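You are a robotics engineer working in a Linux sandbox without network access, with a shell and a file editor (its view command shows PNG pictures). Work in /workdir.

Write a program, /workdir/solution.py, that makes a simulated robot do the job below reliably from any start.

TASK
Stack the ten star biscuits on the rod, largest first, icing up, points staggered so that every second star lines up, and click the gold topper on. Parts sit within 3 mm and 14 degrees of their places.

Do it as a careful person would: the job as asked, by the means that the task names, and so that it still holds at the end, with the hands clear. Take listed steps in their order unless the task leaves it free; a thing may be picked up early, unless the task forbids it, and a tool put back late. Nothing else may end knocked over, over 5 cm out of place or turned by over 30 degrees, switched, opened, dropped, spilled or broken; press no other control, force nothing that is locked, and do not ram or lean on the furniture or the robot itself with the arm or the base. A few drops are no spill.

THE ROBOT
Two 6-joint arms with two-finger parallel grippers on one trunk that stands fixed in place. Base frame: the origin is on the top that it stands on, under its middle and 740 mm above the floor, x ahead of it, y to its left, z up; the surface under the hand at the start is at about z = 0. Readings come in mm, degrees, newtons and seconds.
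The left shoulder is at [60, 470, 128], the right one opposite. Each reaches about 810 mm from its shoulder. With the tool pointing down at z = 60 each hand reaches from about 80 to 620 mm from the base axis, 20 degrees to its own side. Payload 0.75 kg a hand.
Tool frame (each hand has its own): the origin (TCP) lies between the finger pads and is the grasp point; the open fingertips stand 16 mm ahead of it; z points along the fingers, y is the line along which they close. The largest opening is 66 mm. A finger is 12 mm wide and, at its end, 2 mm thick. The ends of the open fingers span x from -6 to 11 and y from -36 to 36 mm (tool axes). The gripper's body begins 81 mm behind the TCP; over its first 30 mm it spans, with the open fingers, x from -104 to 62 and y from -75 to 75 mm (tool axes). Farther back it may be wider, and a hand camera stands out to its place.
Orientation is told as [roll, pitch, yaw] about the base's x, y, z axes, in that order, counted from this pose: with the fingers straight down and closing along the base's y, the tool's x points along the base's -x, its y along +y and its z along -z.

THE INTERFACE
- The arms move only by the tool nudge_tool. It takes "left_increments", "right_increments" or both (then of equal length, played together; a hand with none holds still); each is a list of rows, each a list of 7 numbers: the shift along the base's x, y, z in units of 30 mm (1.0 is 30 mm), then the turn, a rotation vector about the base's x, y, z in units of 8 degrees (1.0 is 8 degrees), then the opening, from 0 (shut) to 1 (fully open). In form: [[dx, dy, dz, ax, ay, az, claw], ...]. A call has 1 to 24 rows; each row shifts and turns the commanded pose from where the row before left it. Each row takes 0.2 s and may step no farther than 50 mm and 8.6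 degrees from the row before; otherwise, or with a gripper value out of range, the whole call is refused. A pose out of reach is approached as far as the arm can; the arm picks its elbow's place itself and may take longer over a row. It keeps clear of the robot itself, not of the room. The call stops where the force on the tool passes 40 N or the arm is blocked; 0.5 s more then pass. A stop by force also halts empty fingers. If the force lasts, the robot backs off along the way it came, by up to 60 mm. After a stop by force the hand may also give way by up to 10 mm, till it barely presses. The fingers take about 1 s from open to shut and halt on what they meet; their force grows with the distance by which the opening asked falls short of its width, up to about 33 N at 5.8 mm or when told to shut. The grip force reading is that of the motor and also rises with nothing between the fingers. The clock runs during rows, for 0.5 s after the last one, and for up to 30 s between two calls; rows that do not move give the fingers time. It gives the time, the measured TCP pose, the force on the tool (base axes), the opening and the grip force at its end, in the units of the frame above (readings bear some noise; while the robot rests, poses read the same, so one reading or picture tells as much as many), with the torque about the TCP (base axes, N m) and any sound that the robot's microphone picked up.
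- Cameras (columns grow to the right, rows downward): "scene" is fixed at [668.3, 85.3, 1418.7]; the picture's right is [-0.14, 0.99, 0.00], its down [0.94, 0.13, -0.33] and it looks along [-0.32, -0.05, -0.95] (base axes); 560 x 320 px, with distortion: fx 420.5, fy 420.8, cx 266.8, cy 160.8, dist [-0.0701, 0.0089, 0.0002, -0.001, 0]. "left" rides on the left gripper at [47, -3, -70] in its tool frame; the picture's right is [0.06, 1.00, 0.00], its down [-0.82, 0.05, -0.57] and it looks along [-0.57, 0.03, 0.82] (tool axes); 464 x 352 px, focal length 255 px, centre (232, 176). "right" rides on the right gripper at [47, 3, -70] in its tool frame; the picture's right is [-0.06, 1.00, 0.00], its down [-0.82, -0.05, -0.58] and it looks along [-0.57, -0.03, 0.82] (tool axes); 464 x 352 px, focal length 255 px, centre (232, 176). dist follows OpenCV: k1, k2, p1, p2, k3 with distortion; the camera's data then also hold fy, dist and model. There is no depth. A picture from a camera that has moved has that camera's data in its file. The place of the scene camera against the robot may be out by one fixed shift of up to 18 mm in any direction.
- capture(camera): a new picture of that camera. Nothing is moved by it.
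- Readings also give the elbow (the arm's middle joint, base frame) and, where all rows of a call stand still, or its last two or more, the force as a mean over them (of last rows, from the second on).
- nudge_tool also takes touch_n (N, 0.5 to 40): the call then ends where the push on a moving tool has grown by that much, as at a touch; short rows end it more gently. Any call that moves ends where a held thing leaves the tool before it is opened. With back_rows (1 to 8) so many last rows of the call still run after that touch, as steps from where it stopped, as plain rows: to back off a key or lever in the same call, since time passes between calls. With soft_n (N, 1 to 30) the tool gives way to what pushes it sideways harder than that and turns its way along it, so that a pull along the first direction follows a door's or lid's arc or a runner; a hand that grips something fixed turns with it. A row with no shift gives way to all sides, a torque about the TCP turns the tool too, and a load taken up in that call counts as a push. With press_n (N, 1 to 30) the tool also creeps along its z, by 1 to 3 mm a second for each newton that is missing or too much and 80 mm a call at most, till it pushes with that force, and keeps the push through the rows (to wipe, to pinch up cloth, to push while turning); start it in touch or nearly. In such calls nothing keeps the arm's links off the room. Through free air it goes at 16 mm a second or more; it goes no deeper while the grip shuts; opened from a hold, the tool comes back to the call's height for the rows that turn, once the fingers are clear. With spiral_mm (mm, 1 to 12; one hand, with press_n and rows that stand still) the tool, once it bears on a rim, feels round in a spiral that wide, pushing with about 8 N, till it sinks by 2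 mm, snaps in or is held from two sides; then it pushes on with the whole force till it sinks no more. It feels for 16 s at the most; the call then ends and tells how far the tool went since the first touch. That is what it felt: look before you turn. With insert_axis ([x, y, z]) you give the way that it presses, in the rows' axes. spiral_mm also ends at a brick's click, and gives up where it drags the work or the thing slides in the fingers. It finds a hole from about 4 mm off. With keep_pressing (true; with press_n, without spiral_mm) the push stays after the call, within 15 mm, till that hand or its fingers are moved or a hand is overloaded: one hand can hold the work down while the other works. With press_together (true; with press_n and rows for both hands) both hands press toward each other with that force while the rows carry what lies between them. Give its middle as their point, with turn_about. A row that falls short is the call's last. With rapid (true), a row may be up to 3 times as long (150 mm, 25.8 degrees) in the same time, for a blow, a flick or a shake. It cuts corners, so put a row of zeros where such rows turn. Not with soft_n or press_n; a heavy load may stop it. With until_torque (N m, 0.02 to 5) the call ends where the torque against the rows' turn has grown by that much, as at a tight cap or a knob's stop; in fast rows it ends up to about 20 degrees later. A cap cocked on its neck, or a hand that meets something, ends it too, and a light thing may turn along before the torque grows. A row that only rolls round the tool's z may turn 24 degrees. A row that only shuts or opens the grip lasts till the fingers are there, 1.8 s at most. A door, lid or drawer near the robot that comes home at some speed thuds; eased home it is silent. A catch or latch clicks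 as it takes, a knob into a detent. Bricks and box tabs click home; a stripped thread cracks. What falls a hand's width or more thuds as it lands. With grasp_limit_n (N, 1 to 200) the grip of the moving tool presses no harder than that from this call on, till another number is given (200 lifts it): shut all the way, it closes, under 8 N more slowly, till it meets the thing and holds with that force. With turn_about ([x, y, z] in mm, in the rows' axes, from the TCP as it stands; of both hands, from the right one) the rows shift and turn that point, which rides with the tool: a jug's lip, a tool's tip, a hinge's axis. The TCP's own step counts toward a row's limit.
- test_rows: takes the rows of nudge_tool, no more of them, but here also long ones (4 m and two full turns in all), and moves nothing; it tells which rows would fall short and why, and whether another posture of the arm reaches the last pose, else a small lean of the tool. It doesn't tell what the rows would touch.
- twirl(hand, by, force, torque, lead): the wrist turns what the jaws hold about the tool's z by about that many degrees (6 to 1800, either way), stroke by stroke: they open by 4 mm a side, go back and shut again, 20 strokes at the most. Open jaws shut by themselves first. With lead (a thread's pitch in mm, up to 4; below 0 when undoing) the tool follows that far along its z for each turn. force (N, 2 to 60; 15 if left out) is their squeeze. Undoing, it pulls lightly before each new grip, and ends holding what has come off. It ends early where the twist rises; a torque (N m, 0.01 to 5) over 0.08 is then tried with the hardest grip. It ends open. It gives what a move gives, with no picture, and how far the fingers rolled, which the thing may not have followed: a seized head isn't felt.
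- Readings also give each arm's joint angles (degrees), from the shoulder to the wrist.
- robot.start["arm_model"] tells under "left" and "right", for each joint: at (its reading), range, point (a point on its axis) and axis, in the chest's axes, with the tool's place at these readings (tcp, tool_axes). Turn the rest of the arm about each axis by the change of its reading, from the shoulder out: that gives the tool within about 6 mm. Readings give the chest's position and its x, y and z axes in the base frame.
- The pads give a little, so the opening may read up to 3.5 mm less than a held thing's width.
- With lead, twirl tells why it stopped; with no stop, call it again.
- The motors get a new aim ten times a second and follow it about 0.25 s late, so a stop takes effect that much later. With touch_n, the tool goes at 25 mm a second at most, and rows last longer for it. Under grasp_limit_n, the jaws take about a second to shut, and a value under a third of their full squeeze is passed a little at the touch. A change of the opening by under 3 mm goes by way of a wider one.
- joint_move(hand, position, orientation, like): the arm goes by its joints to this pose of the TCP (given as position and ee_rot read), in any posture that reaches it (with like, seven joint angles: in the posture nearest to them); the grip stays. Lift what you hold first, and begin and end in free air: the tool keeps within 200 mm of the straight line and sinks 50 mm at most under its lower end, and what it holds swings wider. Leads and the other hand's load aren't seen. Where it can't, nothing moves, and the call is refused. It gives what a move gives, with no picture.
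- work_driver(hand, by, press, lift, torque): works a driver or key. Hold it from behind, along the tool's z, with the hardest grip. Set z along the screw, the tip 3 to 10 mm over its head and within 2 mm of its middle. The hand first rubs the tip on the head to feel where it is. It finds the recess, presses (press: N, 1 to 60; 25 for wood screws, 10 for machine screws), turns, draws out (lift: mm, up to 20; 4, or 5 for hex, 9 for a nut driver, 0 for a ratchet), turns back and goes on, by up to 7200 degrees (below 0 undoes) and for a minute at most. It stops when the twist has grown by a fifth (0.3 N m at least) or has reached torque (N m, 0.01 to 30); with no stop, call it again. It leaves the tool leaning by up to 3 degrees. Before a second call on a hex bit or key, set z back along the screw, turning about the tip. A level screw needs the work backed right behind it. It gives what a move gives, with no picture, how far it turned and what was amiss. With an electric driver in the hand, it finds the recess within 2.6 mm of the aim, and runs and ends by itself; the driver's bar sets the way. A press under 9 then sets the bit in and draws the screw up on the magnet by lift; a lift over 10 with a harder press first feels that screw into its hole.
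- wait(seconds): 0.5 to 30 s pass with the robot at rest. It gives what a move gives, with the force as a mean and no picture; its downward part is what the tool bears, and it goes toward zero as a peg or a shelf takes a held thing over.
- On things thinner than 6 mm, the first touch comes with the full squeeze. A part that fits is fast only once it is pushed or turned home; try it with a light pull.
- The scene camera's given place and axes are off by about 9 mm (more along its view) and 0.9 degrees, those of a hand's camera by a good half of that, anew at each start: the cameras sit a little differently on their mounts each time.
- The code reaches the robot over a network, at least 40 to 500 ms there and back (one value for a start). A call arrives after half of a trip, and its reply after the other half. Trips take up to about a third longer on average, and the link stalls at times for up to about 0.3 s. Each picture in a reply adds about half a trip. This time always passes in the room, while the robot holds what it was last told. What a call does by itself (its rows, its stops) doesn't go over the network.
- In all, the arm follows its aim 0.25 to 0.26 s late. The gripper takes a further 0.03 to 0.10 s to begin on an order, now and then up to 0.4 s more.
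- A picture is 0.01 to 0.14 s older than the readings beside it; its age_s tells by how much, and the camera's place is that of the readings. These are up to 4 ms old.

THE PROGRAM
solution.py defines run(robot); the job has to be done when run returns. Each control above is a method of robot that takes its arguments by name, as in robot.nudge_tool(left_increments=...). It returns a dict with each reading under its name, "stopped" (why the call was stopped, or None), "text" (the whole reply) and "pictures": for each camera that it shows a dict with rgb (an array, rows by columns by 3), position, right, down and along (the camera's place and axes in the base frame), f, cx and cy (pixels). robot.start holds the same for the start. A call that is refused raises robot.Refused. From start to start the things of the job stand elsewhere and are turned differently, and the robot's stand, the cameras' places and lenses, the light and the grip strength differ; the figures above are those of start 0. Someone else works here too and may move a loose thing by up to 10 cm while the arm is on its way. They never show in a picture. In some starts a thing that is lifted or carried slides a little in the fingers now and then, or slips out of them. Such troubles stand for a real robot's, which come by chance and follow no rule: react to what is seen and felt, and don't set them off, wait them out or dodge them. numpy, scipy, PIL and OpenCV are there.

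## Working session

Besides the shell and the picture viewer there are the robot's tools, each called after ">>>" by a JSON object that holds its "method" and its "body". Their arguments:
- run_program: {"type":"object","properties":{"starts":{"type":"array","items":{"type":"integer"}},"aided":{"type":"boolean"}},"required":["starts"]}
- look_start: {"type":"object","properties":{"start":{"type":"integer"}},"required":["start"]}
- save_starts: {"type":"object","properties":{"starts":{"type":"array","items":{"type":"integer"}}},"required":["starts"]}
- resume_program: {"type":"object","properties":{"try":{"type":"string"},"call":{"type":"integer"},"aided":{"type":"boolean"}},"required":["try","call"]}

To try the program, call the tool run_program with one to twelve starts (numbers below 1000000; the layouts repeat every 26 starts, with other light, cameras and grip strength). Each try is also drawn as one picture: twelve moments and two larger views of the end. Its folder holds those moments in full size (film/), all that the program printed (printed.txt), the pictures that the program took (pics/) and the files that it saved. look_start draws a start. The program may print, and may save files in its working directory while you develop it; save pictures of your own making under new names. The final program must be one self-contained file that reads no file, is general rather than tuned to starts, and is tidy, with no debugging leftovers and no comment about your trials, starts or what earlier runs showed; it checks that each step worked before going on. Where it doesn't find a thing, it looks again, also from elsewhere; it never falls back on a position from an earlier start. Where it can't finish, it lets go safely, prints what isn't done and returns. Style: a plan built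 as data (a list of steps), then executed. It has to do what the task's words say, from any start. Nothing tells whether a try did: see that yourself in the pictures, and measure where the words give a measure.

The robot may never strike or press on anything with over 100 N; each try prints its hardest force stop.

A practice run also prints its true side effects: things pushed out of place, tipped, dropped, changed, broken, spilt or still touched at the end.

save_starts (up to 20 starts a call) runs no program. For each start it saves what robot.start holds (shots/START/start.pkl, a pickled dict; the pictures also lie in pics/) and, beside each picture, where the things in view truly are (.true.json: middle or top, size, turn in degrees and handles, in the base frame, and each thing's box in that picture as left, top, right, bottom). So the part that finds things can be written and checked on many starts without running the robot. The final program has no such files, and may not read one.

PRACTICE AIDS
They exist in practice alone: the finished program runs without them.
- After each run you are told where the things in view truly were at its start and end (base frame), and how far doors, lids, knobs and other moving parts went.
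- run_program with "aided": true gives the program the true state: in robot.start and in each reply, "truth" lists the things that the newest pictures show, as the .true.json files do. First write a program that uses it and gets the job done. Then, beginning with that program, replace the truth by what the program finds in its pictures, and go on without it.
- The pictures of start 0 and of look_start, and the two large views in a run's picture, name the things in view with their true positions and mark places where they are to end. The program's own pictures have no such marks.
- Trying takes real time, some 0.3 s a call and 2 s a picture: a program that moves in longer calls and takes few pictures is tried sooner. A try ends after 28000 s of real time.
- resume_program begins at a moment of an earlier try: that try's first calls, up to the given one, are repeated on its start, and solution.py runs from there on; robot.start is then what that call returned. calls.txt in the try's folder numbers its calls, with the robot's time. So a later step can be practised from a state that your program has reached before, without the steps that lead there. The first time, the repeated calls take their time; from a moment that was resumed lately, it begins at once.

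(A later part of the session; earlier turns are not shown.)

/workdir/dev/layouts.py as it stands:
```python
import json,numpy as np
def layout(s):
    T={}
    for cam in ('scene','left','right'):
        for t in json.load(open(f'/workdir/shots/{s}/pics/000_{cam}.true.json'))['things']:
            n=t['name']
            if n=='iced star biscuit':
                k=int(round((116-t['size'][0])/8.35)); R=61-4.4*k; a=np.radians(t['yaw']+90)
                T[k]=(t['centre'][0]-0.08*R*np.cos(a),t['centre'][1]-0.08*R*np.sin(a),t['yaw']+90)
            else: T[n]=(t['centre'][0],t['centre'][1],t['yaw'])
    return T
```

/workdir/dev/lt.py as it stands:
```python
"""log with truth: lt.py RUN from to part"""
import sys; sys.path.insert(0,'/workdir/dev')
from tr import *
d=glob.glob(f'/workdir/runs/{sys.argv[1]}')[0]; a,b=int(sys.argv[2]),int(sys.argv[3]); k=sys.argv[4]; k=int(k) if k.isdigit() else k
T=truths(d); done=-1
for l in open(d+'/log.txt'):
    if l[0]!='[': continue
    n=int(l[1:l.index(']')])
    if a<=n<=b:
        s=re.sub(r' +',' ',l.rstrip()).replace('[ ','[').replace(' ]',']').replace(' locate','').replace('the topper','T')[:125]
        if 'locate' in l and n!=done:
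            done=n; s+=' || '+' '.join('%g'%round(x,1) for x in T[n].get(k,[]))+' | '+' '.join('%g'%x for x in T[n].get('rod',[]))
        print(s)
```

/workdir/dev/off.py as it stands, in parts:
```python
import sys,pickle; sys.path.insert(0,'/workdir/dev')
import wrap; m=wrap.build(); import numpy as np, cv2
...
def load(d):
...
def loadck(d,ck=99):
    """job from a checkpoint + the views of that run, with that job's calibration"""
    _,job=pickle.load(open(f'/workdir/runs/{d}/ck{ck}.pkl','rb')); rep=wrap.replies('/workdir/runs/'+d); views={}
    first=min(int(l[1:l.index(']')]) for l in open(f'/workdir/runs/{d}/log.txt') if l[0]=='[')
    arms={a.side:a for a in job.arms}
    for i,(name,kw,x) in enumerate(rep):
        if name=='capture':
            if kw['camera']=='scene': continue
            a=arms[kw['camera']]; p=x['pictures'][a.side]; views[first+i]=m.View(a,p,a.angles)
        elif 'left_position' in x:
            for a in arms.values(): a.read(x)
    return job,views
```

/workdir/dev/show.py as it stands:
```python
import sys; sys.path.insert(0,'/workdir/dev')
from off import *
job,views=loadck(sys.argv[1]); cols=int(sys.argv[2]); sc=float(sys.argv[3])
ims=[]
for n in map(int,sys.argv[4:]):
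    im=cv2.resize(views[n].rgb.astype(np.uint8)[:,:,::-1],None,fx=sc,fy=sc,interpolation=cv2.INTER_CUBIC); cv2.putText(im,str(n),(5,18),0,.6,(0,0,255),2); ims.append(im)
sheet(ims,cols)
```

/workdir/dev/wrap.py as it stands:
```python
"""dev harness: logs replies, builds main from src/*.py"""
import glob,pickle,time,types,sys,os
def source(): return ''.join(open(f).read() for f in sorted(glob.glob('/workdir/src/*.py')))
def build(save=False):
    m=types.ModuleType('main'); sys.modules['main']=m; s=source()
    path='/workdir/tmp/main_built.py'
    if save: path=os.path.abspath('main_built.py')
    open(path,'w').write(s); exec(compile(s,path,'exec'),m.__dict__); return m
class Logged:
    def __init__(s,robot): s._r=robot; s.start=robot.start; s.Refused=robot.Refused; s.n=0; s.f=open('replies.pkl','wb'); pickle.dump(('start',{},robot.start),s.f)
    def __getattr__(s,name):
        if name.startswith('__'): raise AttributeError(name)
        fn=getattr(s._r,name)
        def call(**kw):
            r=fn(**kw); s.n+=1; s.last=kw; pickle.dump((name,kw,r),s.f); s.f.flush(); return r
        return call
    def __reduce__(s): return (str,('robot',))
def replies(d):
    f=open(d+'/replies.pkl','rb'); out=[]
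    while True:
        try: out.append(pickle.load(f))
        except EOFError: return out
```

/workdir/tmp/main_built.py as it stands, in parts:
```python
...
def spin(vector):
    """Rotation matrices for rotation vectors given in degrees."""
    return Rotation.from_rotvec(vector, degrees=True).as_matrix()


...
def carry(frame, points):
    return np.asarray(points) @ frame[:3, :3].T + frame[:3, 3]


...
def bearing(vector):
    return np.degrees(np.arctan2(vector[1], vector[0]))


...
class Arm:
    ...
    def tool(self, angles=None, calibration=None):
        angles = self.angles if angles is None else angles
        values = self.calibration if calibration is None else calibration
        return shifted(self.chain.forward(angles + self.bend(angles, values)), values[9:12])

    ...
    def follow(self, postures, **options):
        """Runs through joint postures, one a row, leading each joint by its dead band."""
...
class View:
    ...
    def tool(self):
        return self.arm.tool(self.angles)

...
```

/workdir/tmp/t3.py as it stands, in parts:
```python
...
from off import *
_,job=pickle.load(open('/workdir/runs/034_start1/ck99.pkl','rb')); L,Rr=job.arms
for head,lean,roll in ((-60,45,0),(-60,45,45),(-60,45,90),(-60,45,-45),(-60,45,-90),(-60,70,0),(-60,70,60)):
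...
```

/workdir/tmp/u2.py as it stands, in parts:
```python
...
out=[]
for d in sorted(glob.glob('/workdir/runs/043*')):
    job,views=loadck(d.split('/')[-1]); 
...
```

```bash
cd /workdir && python3 dev/lt.py 043_start21 556 600 top; python3 dev/lt.py 043_start10 432 470 top
```

```text
[556] plunge 2.5 err [0.9 0.2 -1.7 0.2 1.3 -0.2] F [-4.3 10.1 3.]
[557] T [293.2 -67. 150.2 1.9 0.5 -60.2] 0.87 in hand [2. 0.3 -39.2 0. 2.3 0.3] w 9.3 || 299 -65 174 -60 1 | 299 -64 77 -93 0
[558] plunge 4.5 err [0.7 -0. -1.8 0.2 1.4 -0.2] F [-3.8 7.8 7.1]
[559] T [292.9 -67. 149.9 2.2 0.7 -60.2] 0.87 in hand [2.1 0.3 -39.3 0. 2.6 0.2] w 9.3 || 299 -65 174 -60 1 | 299 -64 77 -93 0
[560] plunge 6.5 err [1.5 0.2 -2.2 0.2 1.3 -0.2] F [3.1 -6. 16.6]
[561] T [293.2 -66.6 149.8 2.7 0.3 -60.] 0.87 in hand [1.1 0.4 -39. 0.6 3. 0.5] w 9.1 || 299 -65 173 -60 3 | 299 -64 77 -93 0
[561] PROBE T left False
[562] HEARD snap
[562] glide z=198.8 err [-0.8 -0.3 -17.1 0.2 1.7 0.] F [-8.9 22.3 -12.2]
[563] HEARD pop
[563] glide z=205.6 err [1.6 0.3 1.5 -0. -0. -0.3] F [8.6 -21.8 5.9]
[564] T [294. -68.5 167. 0.3 -0.5 -60.] 0.80 in hand [2.9 0.2 -40.3 1.2 3. 0.8] w 9.4 || 300 -64 192 -60 1 | 299 -64 77 -93 0
[565] plunge -5.5 err [4.8 1. 6.8 0.7 0.5 0.] F [1.8 -4. 6.2]
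[567] centre err [-0.4 0.2 3.9 0.5 1.9 0.1] q [67. 29. 58. -4. 68. 8.]
[568] plunge 2.5 err [-0.5 0.7 -0.5 0.7 2.5 0.1] F [-3.8 8.1 2.3]
[569] T [292.2 -64. 151.8 2.8 0.6 -60.] 0.76 in hand [1.8 0.4 -39.5 1.4 3.3 0.7] w 9.4 || 299 -62 176 -60 2 | 299 -64 77 -93 0
[570] plunge 4.5 err [0.5 0.2 -1.9 0.6 2.4 0.] F [1.3 -3.5 8.3]
[571] T [292.1 -64.7 151.1 3.1 0.5 -59.9] 0.86 in hand [1.3 0.4 -38.9 1.7 3.6 0.8] w 9.4 || 299 -63 175 -60 2 | 299 -64 77 -93 0
[571] PROBE T left False
[572] glide z=200.0 err [-1.1 -0. -6.9 0.1 0.9 0.1] F [-8.5 19.4 -7.1]
[573] glide z=205.4 err [0.5 0.3 -1.8 0.1 0.2 -0.2] F [8.6 -21.1 4.1]
[574] T [292.3 -65.7 163.9 0.1 0.3 -60.1] 0.68 in hand [2.3 0.3 -40. 1.4 3.6 0.9] w 9.4 || 298 -61 189 -60 2 | 299 -64 77 -93 0
[574] T [292.7 -66.6 163.5 -5.1 -2.6 -60.] 0.81 in hand [3.2 0.2 -40.3 1.4 -2.4 0.8] w 9.4
[575] plunge -5.5 err [1.8 0.5 4.2 -0.2 -5.1 -0.] F [1.8 -2.7 4.5]
[578] centre err [-0.2 0.2 2.5 -0.3 -4.5 0.] q [67. 28. 61. -3. 66. 8.]
[579] plunge 2.5 err [1. 0.2 -1.1 -0.3 -4.5 -0.] F [-1.5 2.7 4.3]
[580] T [291.9 -64.5 151.8 -3.7 -2.1 -60.1] 0.80 in hand [2. 0.4 -39. 1.7 -2.2 0.7] w 9.4 || 298 -61 175 -60 2 | 299 -64 77 -93 0
[581] plunge 4.5 err [1.7 0.1 -1.8 -0.4 -4.5 0.] F [-4.4 7.5 2.3]
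[582] T [292.1 -65.2 151.1 -3.6 -2. -60.] 0.78 in hand [2. 0.4 -39. 1.8 -2. 0.7] w 9.4 || 299 -62 175 -60 2 | 299 -64 77 -93 0
[582] PROBE T left False
[583] glide z=200.0 err [-1.1 0.4 -8.7 0.1 0.9 0.1] F [-6.8 16.8 -6.3]
[584] glide z=205.7 err [0.2 1.2 -4.8 0.1 0.5 -0.1] F [-10.2 20.9 -8.1]
[585] T [291.1 -61.6 164.9 1. 0.4 -60.4] 0.70 in hand [-0.2 0.1 -36. 1.8 -1.4 0.4] w 9.4 || 299 -61 185 -60 5 | 299 -64 77 -93 0
[585] T [291.3 -61.8 164.4 1.7 0.7 -60.5] 0.72 in hand [0.1 0.2 -36.6 1.9 -0.7 0.3] w 9.4
[586] plunge -5.5 err [-2. 1.4 5.2 0.2 1.8 -0.3] F [1.9 -5.2 6.3]
[589] centre err [-0.6 -0.1 7.7 -0.1 1.4 -0.3] q [66. 34. 50. -2. 76. 7.]
[590] plunge 2.5 err [0.2 0.2 -3.7 -0.1 2.5 -0.3] F [-9.1 18.2 -5.6]
[591] T [291.5 -64.1 148.3 2.1 1.4 -60.1] 0.77 in hand [-0.6 0. -35.7 1.7 -1.4 0.6] w 9.4 || 301 -65 168 -60 7 | 299 -64 77 -93 0
[592] plunge 4.5 err [0.4 0.2 -4. -0.1 2.5 -0.3] F [-2.9 5.5 1.3]
[593] T [291.5 -64.2 147.9 2.2 1.5 -59.9] 0.76 in hand [-0.6 0. -35.8 1.6 -1.3 0.8] w 9.4 || 301 -65 168 -60 7 | 299 -64 77 -93 0
[593] PROBE T left True
[594] grip 40.0 -> 40.1 0.1
[595] glide z=198.5 err [0.5 -0.1 -1.6 0. 0.1 -0.] F [-8.2 18. -6.3]
[596] glide z=239.2 err [2.3 -0.3 4.9 -0.1 -0.3 -0.1] F [0.1 0.1 -7.3]
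[597] T [291.5 -65.3 146.2 0. 0.4 121.2] 0.98 in hand [16.8 0.7 -97. 1.7 -3.5 -178.] w 40.1 || 299 -63 168 -57 0 | 299 -64 77 -93 0
[597] === step 12 withdraw []
[432] plunge -5.5 err [-2.8 0.6 2.8 0.1 1.3 0.2] F [-6.9 -13. -6.8]
[434] centre err [-0.6 0.1 3.2 0.4 0.8 0.] q [64. 18. 74. 3. 79. 2.]
[435] plunge 2.5 err [-0. 0.3 0.6 0.5 1.1 -0.1] F [0.1 1.1 6.8]
[436] T [264.4 -34.9 151.9 -0.7 0.9 59.9] 0.98 in hand [5.1 -0.2 -37.9 -0.1 -12.6 -0.2] w 9.1 || 264 -30 174 60 2 | 263 -32 77 -92 0
[437] plunge 4.5 err [-0.2 -0.4 -0.2 0.4 1.2 -0.1] F [-1.4 -2. 12.4]
[438] T [264.8 -35.5 151.2 -0.7 1.1 59.9] 0.98 in hand [4.9 -0.2 -37.8 0. -12.7 -0.1] w 9.1 || 264 -30 174 60 3 | 263 -32 77 -92 0
[438] PROBE T right False
[439] glide z=199.1 err [1.3 0.5 1.3 0. -0.3 0.] F [-2.2 -4.8 -6.9]
[440] glide z=204.3 err [1. -1.3 -0.4 0.3 0.2 -0.1] F [8.9 16.3 4.7]
[441] T [266.5 -34.4 165.8 -0.1 0.3 60.] 0.98 in hand [5.1 -0.2 -37.9 -0.1 -12.7 -0.] w 9.1 || 266 -30 189 60 2 | 263 -32 77 -92 0
[442] plunge -5.5 err [2. -2.5 4.2 -0. 1.1 -0.] F [-2.3 -3.8 -0.2]
[445] centre err [-0.3 -0.7 3. 0.1 1.6 0.1] q [64. 19. 72. 3. 81. 2.]
[446] plunge 2.5 err [-0.4 -0.5 1.3 0.2 1.9 0.1] F [-7.4 -12.4 0.1]
[447] T [265.4 -34.3 152.6 -1.5 1. 60.2] 1.00 in hand [5. -0.2 -37.9 -0.1 -12.7 0.] w 9.1 || 265 -29 175 61 3 | 263 -32 77 -92 0
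[447] PROBE T right False
[448] glide z=200.5 err [-0. -1.5 -3.4 -0.1 0.2 -0.1] F [-5.2 -10.4 -6.6]
[449] glide z=204.3 err [0.4 -2.2 3.1 -0. -0.2 -0.2] F [7.8 15.5 4.]
[450] T [265.1 -37.9 169.3 0.2 0.1 60.] 0.96 in hand [5.1 -0.2 -37.9 0. -12.6 0.2] w 9.1 || 264 -33 192 60 1 | 263 -32 77 -92 0
[451] plunge -5.5 err [1.2 -1.8 2.6 -0.1 1.4 0.] F [-0.5 -3.6 1.6]
[454] centre err [-0.7 -0. 2. -0.2 1.8 0.1] q [64. 18. 73. 2. 80. 2.]
[455] plunge 2.5 err [0.4 -0.7 -3.9 -0.5 2.4 0.] F [-0.5 -2.9 1.4]
[456] T [264. -36.5 147.7 -2.1 0.7 60.] 0.93 in hand [4.7 -0.1 -37.7 0.1 -12.8 0.1] w 9.1 || 263 -31 170 60 4 | 263 -32 77 -92 0
[456] PROBE T right True
[457] HEARD snap
[457] plunge 9.0 err [-0.8 -0.4 -7.4 -0.5 2.6 -0.] F [-1.7 -6. 5.4]
[458] grip 40.0 -> 40.0 0.1
[459] glide z=193.4 err [-1. 0.5 -0.8 0. -0. 0.2] F [-0.6 -1.9 -6.5]
[460] glide z=237.2 err [1.4 1.5 3.7 0. -0.3 0.2] F [-0.2 0.9 -5.7]
[461] T [264. -36.5 145.4 1.1 -0.7 59.8] 0.95 in hand [25.8 -1.7 -92. 0.5 -16.9 -0.6] w 40.0 || 263 -32 166 60 0 | 263 -32 77 -92 0
[461] === step 12 withdraw []
```

```bash
cd /workdir && cat > tmp/u7.py <<'E'
import sys; sys.path.insert(0,'/workdir/dev')
from off import *
import glob,re
rows=[]
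for d in sorted(glob.glob('/workdir/runs/043*')):
    _,job=pickle.load(open(d+'/ck99.pkl','rb')); arms={a.side:a for a in job.arms}
    f=open(d+'/follow.pkl','rb'); F=[]
    while True:
        try: F.append(pickle.load(f))
        except EOFError: break
    tags={}
    for l in open(d+'/log.txt'):
        if ' plunge ' in l: tags.setdefault(int(l[1:l.index(']')]),float(l.split('plunge')[1].split()[0]))
    for a,e in zip(F,F[1:]):
        dq=e['path'][-1]-e['before']
        if np.abs(np.delete(dq,1)).max()<1e-9 and e['n'] in tags:
            arm=arms[e['side']]; T0,T1=arm.tool(e['before']),arm.tool(e['after']); q=e['before'].copy(); q[1]=e['after'][1]; T2=arm.tool(q); Tw=arm.tool(e['path'][-1])
            p=m.TIP_FRONT; B=m.spin([0,0,-m.bearing(-T0[:3,0])]); err=B@(m.carry(T1,p)-m.carry(T2,p))
            rows.append(np.r_[tags[e['n']],e['held'],(m.carry(Tw,p)-m.carry(T0,p))[2],(m.carry(T1,p)-m.carry(T0,p))[2],err,(e['after']-e['before'])])
rows=np.array(rows)
for t,h in ((-5.5,1),(2.5,1),(4.5,1),(-4.5,0),(3.0,0)):
    r=rows[(rows[:,0]==t)&(rows[:,1]==h)]; print(t,len(r),'asked',r[:,2].mean().round(1),'got',r[:,3].mean().round(1),'sd',(r[:,3]-r[:,2]).std().round(1),'drift',r[:,4:7].mean(0),'sd',r[:,4:7].std(0),'dq',r[:,7:].mean(0),r[:,7:].std(0))
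E
python3 tmp/u7.py
```

```text
-5.5 140 asked -10.1 got -11.5 sd 2.5 drift [-0.12 -0.39 -0.89] sd [0.78 0.64 1.58] dq [-0.01  1.28  0.17  0.03 -0.15 -0.02] [0.12 0.57 0.27 0.26 0.26 0.23]
2.5 140 asked -6.5 got -5.6 sd 3.3 drift [ 0.19 -0.06 -0.25] sd [0.56 0.46 1.2 ] dq [ 0.01  0.63  0.06  0.01 -0.11 -0.01] [0.06 0.35 0.21 0.16 0.21 0.12]
4.5 86 asked -2.4 got -1.9 sd 2.1 drift [-0.02  0.01 -0.15] sd [0.41 0.26 0.59] dq [-0.01  0.22  0.04  0.02 -0.03 -0.02] [0.04 0.19 0.1  0.07 0.11 0.08]
-4.5 84 asked -8.2 got -8.6 sd 1.3 drift [-0.19  0.08 -1.  ] sd [1.12 0.81 1.4 ] dq [ 0.02  1.3   0.24  0.06 -0.34 -0.03] [0.14 0.8  0.24 0.31 0.23 0.4 ]
3.0 87 asked -7.0 got -7.5 sd 1.4 drift [-0.31 -0.05 -0.66] sd [0.85 0.68 1.2 ] dq [-0.    1.1   0.15  0.03 -0.2  -0.01] [0.08 0.53 0.23 0.21 0.21 0.29]
```

```bash
cd /workdir && python3 dev/lt.py 043_start5 76 135 0 | cut -c1-135 | grep -v choose
```

```text
[76] star 1 [196.8 -65.6 168.5 0.3 -0. 45.2] 0.98 in hand [16.9 0.1 -24.3 0.7 3.1 0.1] w 65.7 || 197.8 -66.2 175 189 0 | 198 -62 77 -96
[77] plunge -5.5 err [-3.7 -2.6 1. -0.7 1.6 0.2] F [-1.6 -7.1 -2.5]
[79] centre err [-0.4 -0.3 2.6 -0.2 0.7 0.5] q [79. -2. 106. -17. 56. 40.]
[80] plunge 2.5 err [0.9 1. -1.7 -0.3 1. 0.7] F [-1. -0.8 9.1]
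[81] star 1 [197.1 -59.2 150.8 -0.8 0.4 45.7] 1.00 in hand [16.9 0.1 -24.2 0.8 3. 0.1] w 65.7 || 197.8 -60.2 158 189 1 | 198 -62 77 -96
[82] plunge 4.5 err [0. 1.2 -5.1 -0.5 1.4 0.7] F [-3.5 -10.6 1.3]
[83] star 1 [197.4 -58.5 152. 6.7 -7.2 45.8] 0.80 in hand [18.5 0.1 -19.7 0.7 -8.1 -0.1] w 65.8 || 196.8 -60.2 158 190 10 | 198 -61 77 
[83] PROBE star 1 right False
[84] glide z=181.1 err [-0.3 -0.3 -2.5 -0.1 0.3 -0.1] F [0. 1. -10.]
[84] TROUBLE star 1 does not go onto the rod
[85] grip 0.0 -> 65.5 27.1
[86] star 1 [197.5 -58.5 160.6 7.1 -7.8 45.7] 0.96 in hand [18.6 0. -19.3 0.7 -9. -0.1] w 65.5 || 196.8 -60.2 167 190 10 | 198 -62 77 -
[87] glide z=188.8 err [0.2 0. -0.9 -0. 0. -0.1] F [0.9 -0.7 -10.]
[89] star 1 [297.7 -241.2 48.2 0.4 1.7 90.2] 0.93 in hand [18.3 0. -19.3 0.7 -8.9 -0.] w 65.5 || 297.9 -243.1 54 234 2 | 198 -62 77 -96
[90] glide z=29.9 err [-0.3 1.2 -0.7 0.3 0. 0.] F [3.2 0.9 6.3]
[91] plunge 1.0 err [0.4 0.8 1. 1. 0.3 0.1] F [1.5 0.9 7.2]
[92] grip 66.0 -> 66.1 0.4
[93] glide z=24.8 err [-0.1 -0.6 -1.2 0.2 0.3 -0.4] F [2.5 1.6 4.5]
[94] glide z=28.0 err [0.1 -0.5 0.9 0.4 -0.1 -0.2] F [-2.8 -1.1 -10.8]
[95] glide z=38.0 err [0.4 -1.1 1.4 -0.1 -0.5 0.] F [0.1 2. -10.5]
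[96] star 1 [300.4 -236.4 16. 1. -0.1 90.5] 0.83 in hand [11.1 0. -30.4 -0. 23.5 0.4] w 66.1 || 299.9 -240.1 22 234 1 | 198 -62 77 -96 
[97] glide z=24.1 err [0.7 0.2 0.5 0.1 -0.2 0.] F [3.3 1.6 3.9]
[98] glide z=27.3 err [-0.6 0.8 1. -0.2 -0.2 0.2] F [-1.2 -2.3 -9.7]
[99] glide z=37.3 err [1.1 0.7 2. 0.3 -0.1 0.] F [-3. -0.5 -10.8]
[100] star 1 [298.5 -237.1 16. 0.6 0.2 90.3] 0.75 in hand [8.6 -0.1 -31.4 -0.1 28.5 0.2] w 66.1 || 297.9 -240.1 22 234 0 | 198 -62 77 -
[101] glide z=23.4 err [1.1 0.3 0.6 -0.4 -0.1 0.] F [4. 0.8 5.8]
[102] glide z=26.6 err [-0.7 1.7 0.1 -0. -0.1 0.2] F [-3.6 -1.8 -9.4]
[103] glide z=36.6 err [0.7 0.1 -0.9 -0. 0.2 0.5] F [-2.8 -1.5 -10.6]
[104] star 1 [299.4 -239.2 12.5 0.1 -0.1 90.4] 0.69 in hand [6. -0.3 -31.7 -0.1 32.7 -0.2] w 66.1 || 298.9 -241.1 18 234 0 | 198 -62 77
[105] glide z=23.4 err [0.2 0.5 0.3 -0.1 0.1 0.4] F [4.4 1.6 5.2]
[106] glide z=26.6 err [-0.1 0.5 0.5 0.2 -0.1 -0.] F [2.6 -1.1 -9.1]
[107] glide z=36.6 err [0.1 -1. 0.1 0. -0.2 -0.3] F [0. 0.8 -9.2]
[108] star 1 [300.4 -239.5 13.4 0.6 -0.1 89.7] 0.62 in hand [6.2 -0.2 -31.8 -0.1 32.7 -0.2] w 66.1 || 299.9 -242.1 20 233 0 | 198 -62 7
[109] glide z=22.9 err [0. -0.8 0.8 0. 0.3 -0.4] F [2.5 -0.7 5.9]
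[110] glide z=26.1 err [0.1 -0.1 0.8 -0. -0.2 -0.2] F [-1.2 -0.9 -10.4]
[111] glide z=36.1 err [0.3 -0.8 -0. -0.1 -0.1 -0.2] F [-0.8 1.2 -10.6]
[112] star 1 [300.3 -234.5 12.5 0.8 -0.5 89.] 0.70 in hand [8.9 -0.2 -35.6 -0.3 35.3 -1.1] w 66.1 || 299.9 -242.1 18 233 0 | 198 -62 77
[112] TROUBLE star 1 sticks in the open fingers
[113] grip 0.0 -> 65.5 27.2
[114] star 1 [302. -234.7 32.2 46.9 3.2 86.5] 0.00 in hand [19.5 -1.3 -21.2 4.1 -10.8 -2.6] w 65.5 || 300.9 -242.1 20 233 0 | 198 -62 7
[114] star 1 [301.5 -236.3 17.1 4.2 -2.3 84.7] 0.22 in hand [9.2 -0.7 -32.5 -1.6 31.9 -6.2] w 65.5
[114] TROUBLE star 1 is not in the hand as it was
[115] grip 66.0 -> 65.9 0.0
[116] glide z=54.2 err [0.1 1.6 -1.7 0.1 -0.2 0.3] F [-1.5 1.5 -10.2]
[117] glide z=74.8 err [0.4 0.5 1.2 0.3 0. -0.] F [-2.1 1.5 -9.3]
[118] grip 0.0 -> 0.0 22.9
[119] grip 0.0 -> 0.0 20.3
[121] star 1 [197.1 -60.6 22. 0. 0. 0.] 0.00 in hand [73.8 233.5 -189.4 0.6 -5.2 -74.6] w 0.0 || 300.9 -246.1 6 234 0 | 198 -62 77 -96 
[123] star 1 [197.1 -60.6 22. 0. 0. 0.] 0.00 in hand [-208.4 162.5 -229.5 1.6 -1.9 0.3] w 0.0 || 300.9 -246.1 6 234 0 | 198 -62 77 -96 
[125] star 1 [197.1 -60.6 22. 0. 0. 0.] 0.00 in hand [-192.1 178.9 -198.8 -1.2 1.9 -43.7] w 0.0 || 300.9 -246.1 6 234 0 | 198 -62 77 -9
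[127] star 1 [197.1 -60.6 22. 0. 0. 0.] 0.00 in hand [-6. 58.8 -368.2 -12.9 -32. -1.2] w 0.0 || 300.9 -246.1 6 234 0 | 198 -62 77 -96 0
[129] star 1 [197.1 -60.6 22. 0. 0. 0.] 0.00 in hand [380.7 176.7 -5.7 16.9 -41.5 -68.5] w 0.0 || 300.9 -246.1 6 234 0 | 198 -62 77 -96
[131] star 1 [197.1 -60.6 22. 0. 0. 0.] 0.00 in hand [284.9 52.9 -28.4 15.4 -43.2 -53.7] w 0.0 || 300.9 -246.1 6 234 0 | 198 -62 77 -96
[133] star 1 [197.1 -60.6 22. 0. 0. 0.] 0.00 in hand [220.1 -134.8 -23.2 -15. -48.2 -100.7] w 0.0 || 300.9 -246.1 6 234 0 | 198 -62 77 
[135] star 1 [197.1 -60.6 22. 0. 0. 0.] 0.00 in hand [196.9 376.6 -74. 16.4 -38.7 -60.4] w 0.0 || 300.9 -246.1 6 234 0 | 198 -62 77 -96
```

```bash
cd /workdir && python3 dev/lt.py 043_start3 95 132 0 | cut -c1-135 | grep -v choose
```

```text
[95] glide z=180.0 err [-0.3 -0.4 0.5 0. 0.2 0.1] F [-0.7 -1.5 -6.1]
[95] TROUBLE star 1 does not go onto the rod
[96] grip 0.0 -> 65.5 21.0
[97] star 1 [180.5 22.1 162.1 5.9 8.8 135.4] 1.00 in hand [18.6 0.2 -18.3 0.5 -12.6 0.1] w 65.5 || 186.5 24.6 170 136 10 | 185 23 77 35
[98] glide z=189.0 err [-0.2 -0.1 -0.2 -0. 0. 0.] F [-0.3 -1.4 -6.9]
[101] star 1 [218.9 -124.9 46.3 -3.5 -5.8 0.6] 0.91 in hand [18.6 0. -17.3 -0.3 -18.5 -0.] w 65.3 || 224.1 -122 53 0 7 | 185 23 77 35 0
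[102] glide z=30.3 err [-1. -0.7 -0.6 -0.2 -0.3 -0.2] F [0. 2.2 4.1]
[103] plunge 1.0 err [-1.5 -1.3 0.2 -0.9 0.4 -0.1] F [-1.1 -0.1 5.5]
[104] grip 66.0 -> 65.8 0.1
[105] glide z=24.0 err [2. -1. -0.3 -0.5 -0. 0.5] F [1.4 0.9 3.4]
[106] glide z=27.2 err [0.2 1.6 2.9 0.4 -0.3 -0.] F [-1.3 4.2 -7.8]
[107] glide z=37.2 err [0.1 0.7 1.6 0.4 -0.1 -0.2] F [1.5 -0.8 -7.9]
[108] star 1 [221.1 -120.6 14.6 0.7 -0.3 -0.7] 0.67 in hand [10.5 -0.1 -31.1 0.3 23.8 -0.4] w 65.9 || 226.1 -118 21 0 0 | 185 23 77 35 
[109] glide z=23.3 err [0.5 -2.4 0.1 -0.1 0.2 0.2] F [1.3 0.7 3.1]
[110] glide z=26.5 err [-0.3 -1.9 -0.1 -0.4 -0.2 0.2] F [-1.2 -1.4 -7.4]
[111] glide z=36.5 err [0.7 0.6 0.1 -0.3 -0.4 0.1] F [0. -0.8 -8.5]
[112] star 1 [220.9 -120.7 12.6 0. -0.7 -0.1] 0.68 in hand [8.4 0.1 -32.2 0.4 28.6 -0.1] w 65.9 || 226.1 -118 19 0 0 | 185 23 77 35 0
[113] glide z=22.7 err [0.3 -1.8 1. -0.1 -0.3 -0.] F [0.2 -3.3 6.5]
[114] glide z=25.9 err [-0.1 0.4 1.5 -0.1 -0.1 -0.] F [-1.8 -0.7 -8.7]
[115] glide z=35.9 err [0.2 -1.6 0.1 -0.5 0.1 -0.1] F [0.1 8.1 -8.5]
[116] star 1 [223.8 -123.5 11.3 -0.1 -0.3 -0.4] 0.64 in hand [9.8 -0.3 -35.8 0.4 32.6 -0.2] w 65.9 || 225.1 -121 18 0 1 | 185 23 77 35 
[117] glide z=22.7 err [0.3 -1.2 0.9 -0.1 -0.1 0.] F [0.5 -3.8 6.8]
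[118] glide z=25.9 err [-0.6 0.1 -0.8 -0.1 0.2 0.4] F [-0.8 -0.6 -7.4]
[119] glide z=35.9 err [-0.1 1.2 -1. 0.2 0.2 0.3] F [2.3 -0.4 -9.5]
[120] star 1 [218.3 -120.4 11.2 0.3 -0.2 -0.7] 0.62 in hand [5.9 -0.3 -32.1 0.1 32.6 -1.] w 65.9 || 225.1 -117 17 0 0 | 185 23 77 35 0
[121] glide z=22.1 err [0.3 0.4 1.4 0.1 0. 0.] F [1.1 -4. 6.1]
[122] glide z=25.3 err [-2.3 -1. -1.4 0. -0.1 0.] F [-0.7 9.1 -9.2]
[123] glide z=35.3 err [2.7 -0.1 0.6 -0.1 -0.3 -0.3] F [0.1 0.2 -8.9]
[124] star 1 [221.2 -120.8 12. 0. -0.6 0.] 0.60 in hand [4.8 0.7 -33. 0.1 35.7 0.6] w 65.9 || 227.1 -118.9 18 -1 0 | 185 23 77 35 0
[124] TROUBLE star 1 sticks in the open fingers
[125] grip 0.0 -> 65.8 20.5
[126] star 1 [224.9 -121.2 32.6 -0.8 -53.5 -1.2] 0.02 in hand [18.8 0.4 -19. -0. -17.2 -0.6] w 65.8 || 228.1 -118.9 19 -1 0 | 185 23 77
[126] star 1 [228.6 -116.6 29.3 7. -19. 7.7] 0.07 in hand [19.8 5.1 -23.7 7.3 17.2 8.1] w 65.8
[126] TROUBLE star 1 is not in the hand as it was
[127] grip 66.0 -> 65.6 0.0
[128] glide z=53.4 err [-0.1 0.9 0.1 0.2 -0.2 -0.1] F [0.3 0.5 -7.9]
[129] glide z=75.6 err [-0.2 1.4 2.4 0.2 -0.2 0.3] F [2.4 -0.4 -8.]
[130] grip 0.0 -> 0.0 17.0
[131] grip 0.0 -> 0.0 17.0
```

```bash
cd /workdir && python3 dev/lt.py 043_start0 184 200 3 | cut -c1-150; python3 dev/lt.py 043_start6 66 84 0 | cut -c1-150; python3 dev/lt.py 043_start4 396 412 4 | cut -c1-150;  python3 dev/lt.py 043_start5 530 548 9 | cut -c1-150
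```

```text
[184] star 4 [461. -249.4 0.8 -0.1 -0.5 28.2] 1.00 in hand [11.7 -0.6 -43.5 -0.2 -0.5 0.2] w 66.2 || 464.8 -251.5 6 172 0 | 200 -88 77 -86 0
[185] plunge -4.5 err [-0.2 2. 4.7 0.2 1.1 -0.2] F [-1.2 -0.8 4.1]
[186] centre err [1.7 0.9 5.4 0.1 0.5 -0.2] q [29. 14. 114. -2. 27. -2.]
[187] plunge 3.0 err [0.7 1.3 -2.7 0.2 1.3 -0.2] F [-1.7 -1.3 3.6]
[188] glide z=23.3 err [-2. 0.9 -1.3 0. 0.3 0.2] F [2.3 2.7 4.6]
[188] plunge 0.0 err [-2. 0.8 0.3 0. 0.3 0.2] F [2.3 2.7 4.6]
[189] grip 0.0 -> 52.1 32.7
[190] TROUBLE the right arm was stopped: stopped in row 9 (right hand): the held thing left the tool; the commanded pose is n
[191] grip 0.0 -> 0.0 24.5
[192] grip 65.6 -> 65.4 0.1
[193] glide z=85.9 err [0.3 -1.3 -1.2 -0.4 0.2 0.] F [-0.4 -0.3 -8.3]
[194] glide z=125.9 err [1.8 1.1 1.7 0.2 -0.3 0.1] F [0.3 1.2 -8.3]
[196] star 4 [196.4 -86.7 58. 0. 0. 0.] 0.00 in hand [-204.8 120.5 -200.4 -0.4 -5.3 4.] w 65.4 || 454.8 -254.5 6 172 0 | 200 -88 77 -86 0
[196] choose star 4 right [450.82 -252.69 0. 0. 0. 28.44] lean 24 cost 2.2
[198] star 4 [450.6 -252.5 0.9 -0.1 -0.5 28.4] 1.00 in hand [17.7 -0.3 -68. -0.5 -1.8 -0.1] w 65.4 || 454.8 -254.5 6 172 0 | 200 -88 77 -86 0
[199] glide z=44.1 err [0.2 0.1 0.5 0.2 0.1 -0.] F [2. 0.2 5.]
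[200] star 4 [450.6 -252.3 0.6 -0. -0.6 28.4] 1.00 in hand [11. -0.1 -44. -0.5 -0.6 0.] w 65.4 || 454.8 -254.5 6 172 0 | 200 -88 77 -86 0
[66] glide z=26.8 err [0.5 -0.7 0.6 0.1 0.3 0.1] F [6.6 9. -3.3]
[67] star 1 [53. -305.7 -0.6 -0. 0. -161.3] 1.00 in hand [15.9 1.1 -28.8 -0.1 2.7 2.3] w 65.9 || 44.6 -304.4 6 199 0 | 251 28 77 -54 0
[68] glide z=23.7 err [0.9 -0.2 1.9 0.2 -0.3 -0.7] F [-4.1 -10.6 20.]
[69] glide z=23.7 err [2. -0.1 -0.8 -0.4 -0.5 0.5] F [-10.8 -8.6 13.7]
[70] star 1 [55.6 -304.8 -0.6 -0.1 -0.1 -160.9] 1.00 in hand [16.8 0. -24.4 0.5 3.5 -0.1] w 66.0 || 47.6 -304.4 6 199 0 | 251 28 77 -54 0
[71] grip 0.0 -> 65.8 24.7
[72] TROUBLE the right arm was stopped: stopped in row 9 (right hand): the held thing left the tool; the commanded pose is no
[73] grip 0.0 -> 0.0 18.0
[74] grip 66.0 -> 66.2 0.1
[75] glide z=83.5 err [0.4 -0.1 0.4 -0. -0.1 -0.1] F [1.3 0.1 -8.4]
[76] glide z=124.0 err [1.3 -1. -1.1 0. -0.1 0.] F [-1.1 1.4 -7.5]
[77] grip 0.0 -> 0.0 18.3
[78] grip 0.0 -> 0.0 19.6
[81] star 1 [259.3 28.6 22. 0. 0. 0.] 0.00 in hand [251.7 -204. 44.4 -14.4 -47.4 -102.] w 0.0 || 77.9 -294.5 6 186 0 | 251 28 77 -54 0
[81] choose star 1 right [86.3 -296.39 0. 0. 0. -173.96] lean 27 cost 10.4
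[83] star 1 [86.2 -295.9 -0.3 0.1 -0. -174.1] 1.00 in hand [-7. -2.6 -82.6 -0.4 15.8 -0.3] w 65.6 || 77.9 -294.5 6 186 0 | 251 28 77 -54 0
[84] glide z=42.6 err [1.2 0.9 -1.9 0.1 -0.3 -0.1] F [3.5 0.6 7.2]
[396] centre err [-2.8 -1.5 2.7 0.5 -2. 0.6] q [70. -4. 141. -5. 68. 167.]
[397] plunge 3.0 err [0.5 -0.2 -2.7 1.1 -3.7 0.6] F [0.5 0.9 5.2]
[398] glide z=23.4 err [0.9 0.2 -0.2 -0. -0.1 0.4] F [3.8 -10.3 -4.2]
[399] plunge 0.0 err [2. 0.3 -0.9 -0.2 -0.6 0.5] F [0.4 0.8 4.8]
[400] grip 0.0 -> 47.5 30.3
[401] glide z=65.1 err [-0.6 -2.1 -0.4 -0.1 0.1 -0.4] F [2.4 -1.1 -12.4]
[402] star 5 [129.9 348. 38.2 -12.5 -6.4 89.8] 0.52 in hand [14.9 0.1 -26.7 -5.6 13.2 -1.9] w 47.6 || 135.1 343.5 42 91 20 | 208 -29 77 -8 0
[402] star 5 [129.7 343.7 37.9 -19. -0.6 92.2] 1.00 in hand [10.6 0.3 -26.9 0.3 19.4 0.6] w 47.6
[405] star 5 [156.8 -40.6 166.3 3.3 1. -90.1] 0.92 in hand [11.1 -0.1 -27.6 -0. 20.3 -0.2] w 47.6 || 160 -42.5 173 270 3 | 208 -29 77 -8 0
[407] star 5 [257.6 -34.6 175.2 -0.1 0.2 -88.6] 0.88 in hand [10.9 0. -27.5 0.2 20.4 0.2] w 47.6 || 260.9 -36.5 182 -89 0 | 208 -29 77 -8 0
[407] rod [204.67 -25.82 152.9] share [0.97 1.]
[408] glide z=189.9 err [-0.4 1.5 3.6 0.4 -0.2 0.2] F [7.2 -13.2 0.2]
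[409] star 5 [205.4 -24.4 171.4 -0.2 -0.4 -88.9] 0.92 in hand [11.1 0. -27.6 0.2 20.4 0.2] w 47.6 || 208.9 -26.5 179 -89 1 | 208 -29 77 -8 0
[410] plunge -5.5 err [-0.1 -0.5 3.1 -0.1 1.3 -0.1] F [-1.2 2.3 2.9]
[410] centre err [-0.1 -0.5 3.1 -0.1 1.3 -0.1] q [66. 5. 103. 31. 33. -42.]
[411] plunge 2.5 err [-0.6 -0.5 -2.7 -0.4 2. -0.1] F [-1.8 4.7 3.8]
[412] star 5 [204.2 -25.3 150.2 2.1 0.5 -89.3] 0.90 in hand [11. 0. -27.6 0.1 20.4 0.1] w 47.6 || 208 -27.5 158 -90 2 | 208 -29 77 -8 0
[530] plunge 3.0 err [-0.3 -0.8 -1.5 -0.3 1.2 -0.1] F [-1.8 -3.2 3.5]
[531] glide z=20.8 err [1.5 0.3 2.7 -0. -0.1 -0.] F [9.8 19. -2.6]
[532] plunge 0.0 err [0.9 0.7 0.6 0.2 -0.1 -0.2] F [2.2 4.8 11.1]
[533] grip 0.0 -> 24.5 29.4
[534] glide z=66.5 err [-1. 2.2 -4. -0.2 0.2 -0.1] F [-0.1 -2.5 -8.3]
[535] star 10 [315.8 70.6 39.6 -2. 0.3 63.8] 0.22 in hand [10.6 -0. -23. -0.5 1.9 -2.9] w 24.5 || 319.3 70.2 49 -8 0 | 198 -62 77 -96 0
[535] star 10 [308.7 65.7 49.8 -25.4 9.6 55.7] 0.50 in hand [3.2 4.6 -12.8 -1.2 27. -11.] w 24.5
[537] star 10 [228.8 -58.4 185.3 4.5 -0.4 82.3] 0.47 in hand [4.7 2.8 -14.3 -3. 23. -13.6] w 24.5 || 234.4 -53.6 189 21 27 | 198 -62 77 -96 0
[537] star 10 [227.4 -61.1 186.6 -5.9 3.3 89.6] 0.60 in hand [3. 4.4 -12. 1.7 33. -6.9] w 24.5
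[539] star 10 [141.7 -67.5 172.4 -0.2 -0.5 85.2] 0.60 in hand [3. 4.4 -12. 1.7 33. -6.9] w 24.5 || 148.4 -60.6 176 20 33 | 198 -62 77 -96 0
[539] star 10 [141.7 -67.5 172.4 -0.2 -0.5 85.2] 0.60 in hand [3. 4.4 -12. 1.7 33. -6.9] w 24.5
[539] rod [196.17 -60.48 153.73] share [0.94 0.92]
[540] glide z=177.3 err [-0.3 1.5 -3.5 0.2 0.3 0.1] F [-8.5 -9.5 -1.6]
[541] star 10 [194.1 -62.2 165.2 -0.3 0.2 85.3] 0.60 in hand [3. 4.4 -12. 1.7 33. -6.9] w 24.5 || 201.4 -55.6 170 20 32 | 198 -62 77 -96 0
[541] star 10 [194.1 -62.2 165.2 -0.3 0.2 85.3] 0.60 in hand [3. 4.4 -12. 1.7 33. -6.9] w 24.5
[542] plunge -5.5 err [-0.2 1.1 8.7 0.6 0.3 0.2] F [-2.4 -1.6 3.3]
[543] centre err [-0.3 1. 8.8 0.6 0.3 0.2] q [57. -8. 129. 77. 28. -96.]
[544] plunge 2.5 err [1.1 0.7 8. 1.2 0. -0.2] F [-7.6 -10.2 8.]
[545] star 10 [195.4 -59.3 161.8 -0.1 1.2 85.] 0.37 in hand [3. 4.4 -12. 1.7 33. -6.9] w 24.5 || 202.4 -52.5 167 18 34 | 198 -62 77 -96 0
[545] star 10 [195.4 -59.3 161.8 -0.1 1.2 85.] 0.37 in hand [3. 4.4 -12. 1.7 33. -6.9] w 24.5
[545] PROBE star 10 right False
[546] glide z=180.3 err [-0.4 0. -1. -0.3 0.1 0.2] F [-1.3 0.8 -8.7]
[547] glide z=177.3 err [0.7 -0.8 2.2 -0.1 -0.1 0.1] F [6.5 12.8 0.6]
[548] star 10 [196.3 -61.9 170.9 0.1 -0.1 85.3] 0.14 in hand [3. 4.4 -12. 1.7 33. -6.9] w 24.4 || 204.4 -55.5 178 16 39 | 198 -62 77 -96 0
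[548] star 10 [195.2 -62.5 172.1 5.5 -0. 88.6] 0.38 in hand [3.2 5.6 -10.7 1.4 27.6 -3.] w 24.4
```

```bash
cd /workdir && python3 dev/lt.py 043_start5 522 531 9 | cut -c1-150;  python3 dev/lt.py 043_start4 388 397 4 | cut -c1-150; python3 dev/show.py 043_start5 3 1 525 527 535 537 541 545
```

```text
[522] glide z=204.4 err [3.9 -1.5 3. 0. -0.5 -0.1] F [-0.6 -0.2 -8.2]
[523] star 9 [198. -62.1 119.1 -0.5 -0.1 50.] 0.78 in hand [32.2 2.4 -85.3 0.2 -6.5 144.9] w 43.4 || 317.3 66.2 6 -6 0 | 198 -62 77 -96 0
[523] === step 10 stack [9]
[523] choose star 10 right [313.88 68.36 0. 0. 0. 67.28] lean 24 cost 0.2
[526] star 10 [315.9 68.8 -1.7 0. -0.3 67.1] 0.83 in hand [17. -1.9 -60.1 -0.7 -1.6 -0.2] w 65.9 || 317.3 66.2 6 -6 0 | 198 -62 77 -96 0
[527] glide z=41.6 err [-1.2 0.3 -0.7 -0.1 0.4 -0.2] F [-0.2 -1.8 4.1]
[528] star 10 [315.9 69.2 -1.7 0.2 -0.1 67.] 0.83 in hand [8.8 0.1 -42.6 0.1 -0.6 0.2] w 39.0 || 317.3 66.2 6 -6 0 | 198 -62 77 -96 0
[529] plunge -4.5 err [0.6 -0. 4.7 -0.1 0.7 -0.2] F [-4.8 -8.5 2.7]
[529] centre err [0.6 -0. 4.7 -0.1 0.7 -0.2] q [63. 38. 74. 3. 46. -5.]
[530] plunge 3.0 err [-0.3 -0.8 -1.5 -0.3 1.2 -0.1] F [-1.8 -3.2 3.5]
[531] glide z=20.8 err [1.5 0.3 2.7 -0. -0.1 -0.] F [9.8 19. -2.6]
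[388] star 4 [203.9 -25.1 57.3 0.1 0. 18.9] 0.87 in hand [35.7 -0.8 -74.4 0. -12.6 -72.6] w 65.9 || 134.1 342.5 6 92 0 | 208 -29 77 -8 0
[388] === step 5 stack [4]
[388] choose star 5 left [127.69 345.83 0. 0. 0. 91.85] lean 24 cost 8.5
[392] star 5 [128.8 344.5 0.7 0.1 0. 91.7] 1.00 in hand [6.3 -2.5 -76.6 -0.3 1.6 0.1] w 66.1 || 134.1 342.5 6 92 0 | 208 -29 77 -8 0
[393] glide z=44.0 err [0.6 -0.1 -0.2 -0.1 -0.3 0.4] F [-2.5 0.2 6.1]
[394] star 5 [128.5 344.1 0.8 0.2 0.2 91.7] 1.00 in hand [17.5 2.3 -43. 0.4 0.1 -0.3] w 61.1 || 134.1 342.5 6 92 0 | 208 -29 77 -8 0
[395] plunge -4.5 err [0.3 -1. 4.5 0.6 -2.9 0.6] F [-1.8 4. 4.9]
[396] centre err [-2.8 -1.5 2.7 0.5 -2. 0.6] q [70. -4. 141. -5. 68. 167.]
[397] plunge 3.0 err [0.5 -0.2 -2.7 1.1 -3.7 0.6] F [0.5 0.9 5.2]Traceback (most recent call last):
  File "/workdir/dev/show.py", line 6, in <module>
    im=cv2.resize(views[n].rgb.astype(np.uint8)[:,:,::-1],None,fx=sc,fy=sc,interpolation=cv2.INTER_CUBIC); cv2.putText(im,str(n),(5,18),0,.6,(0,0,255),2); ims.append(im)
                  ~~~~~^^^
KeyError: 525
```

View /workdir/tmp/a.png

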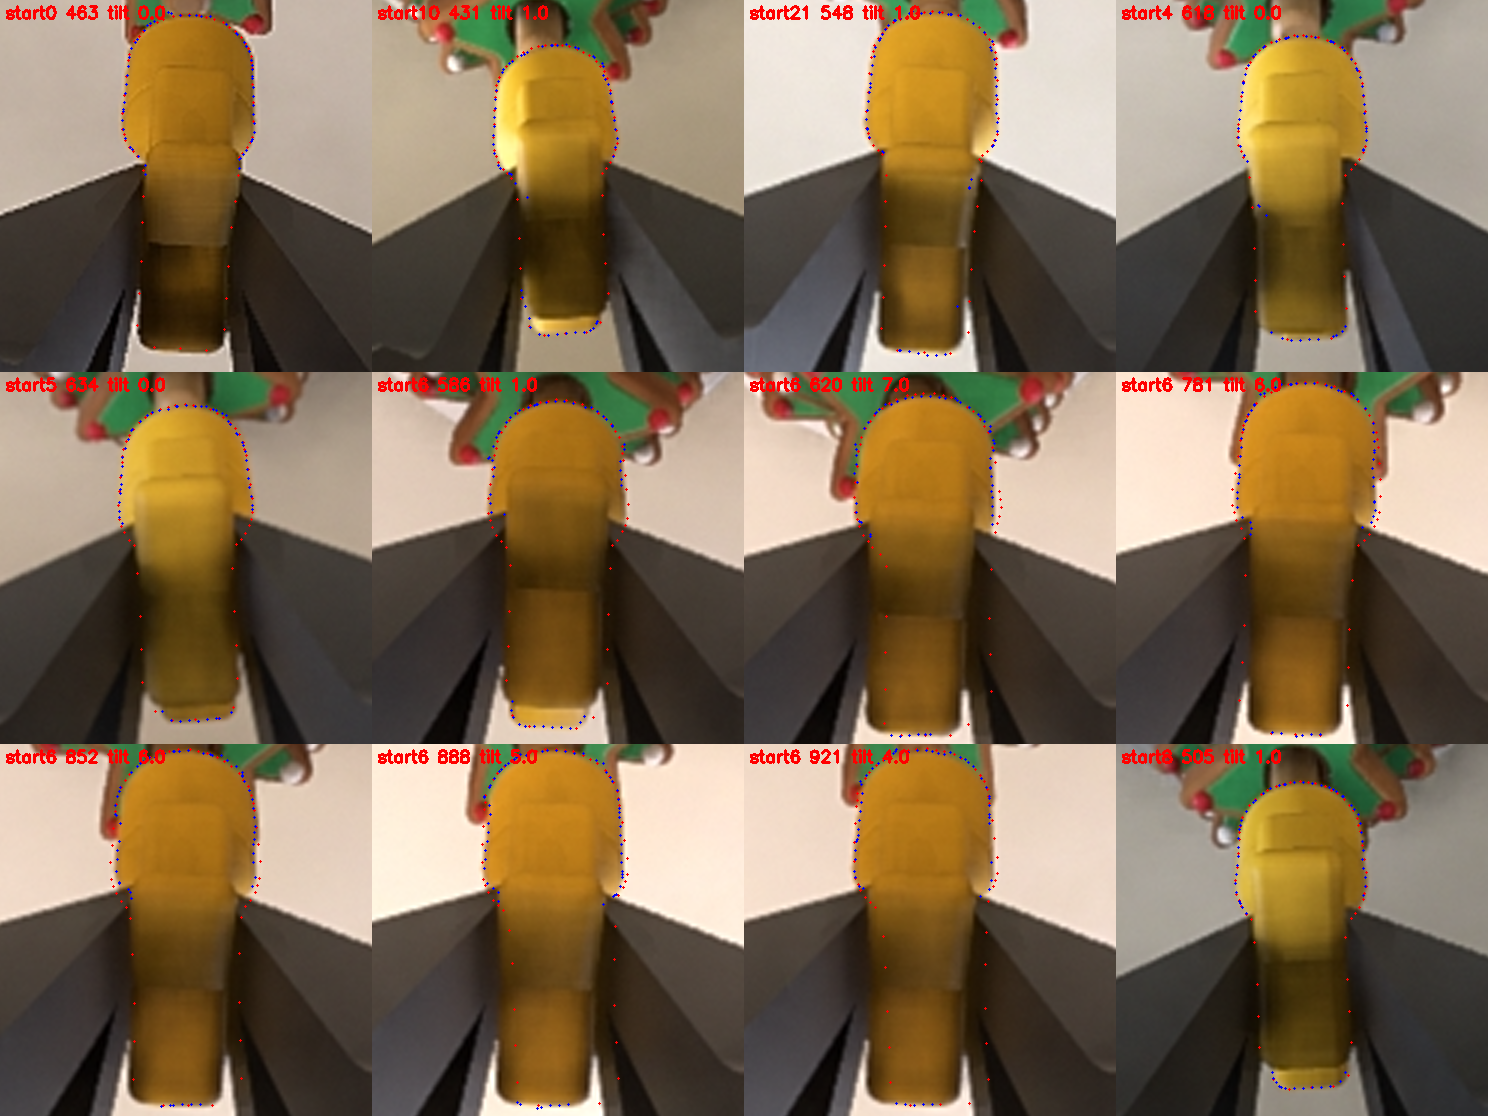

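```bash
cd /workdir && python3 dev/show.py 043_start5 3 0.9 526 528 535 537 541 545
```

```text
(no output)
```

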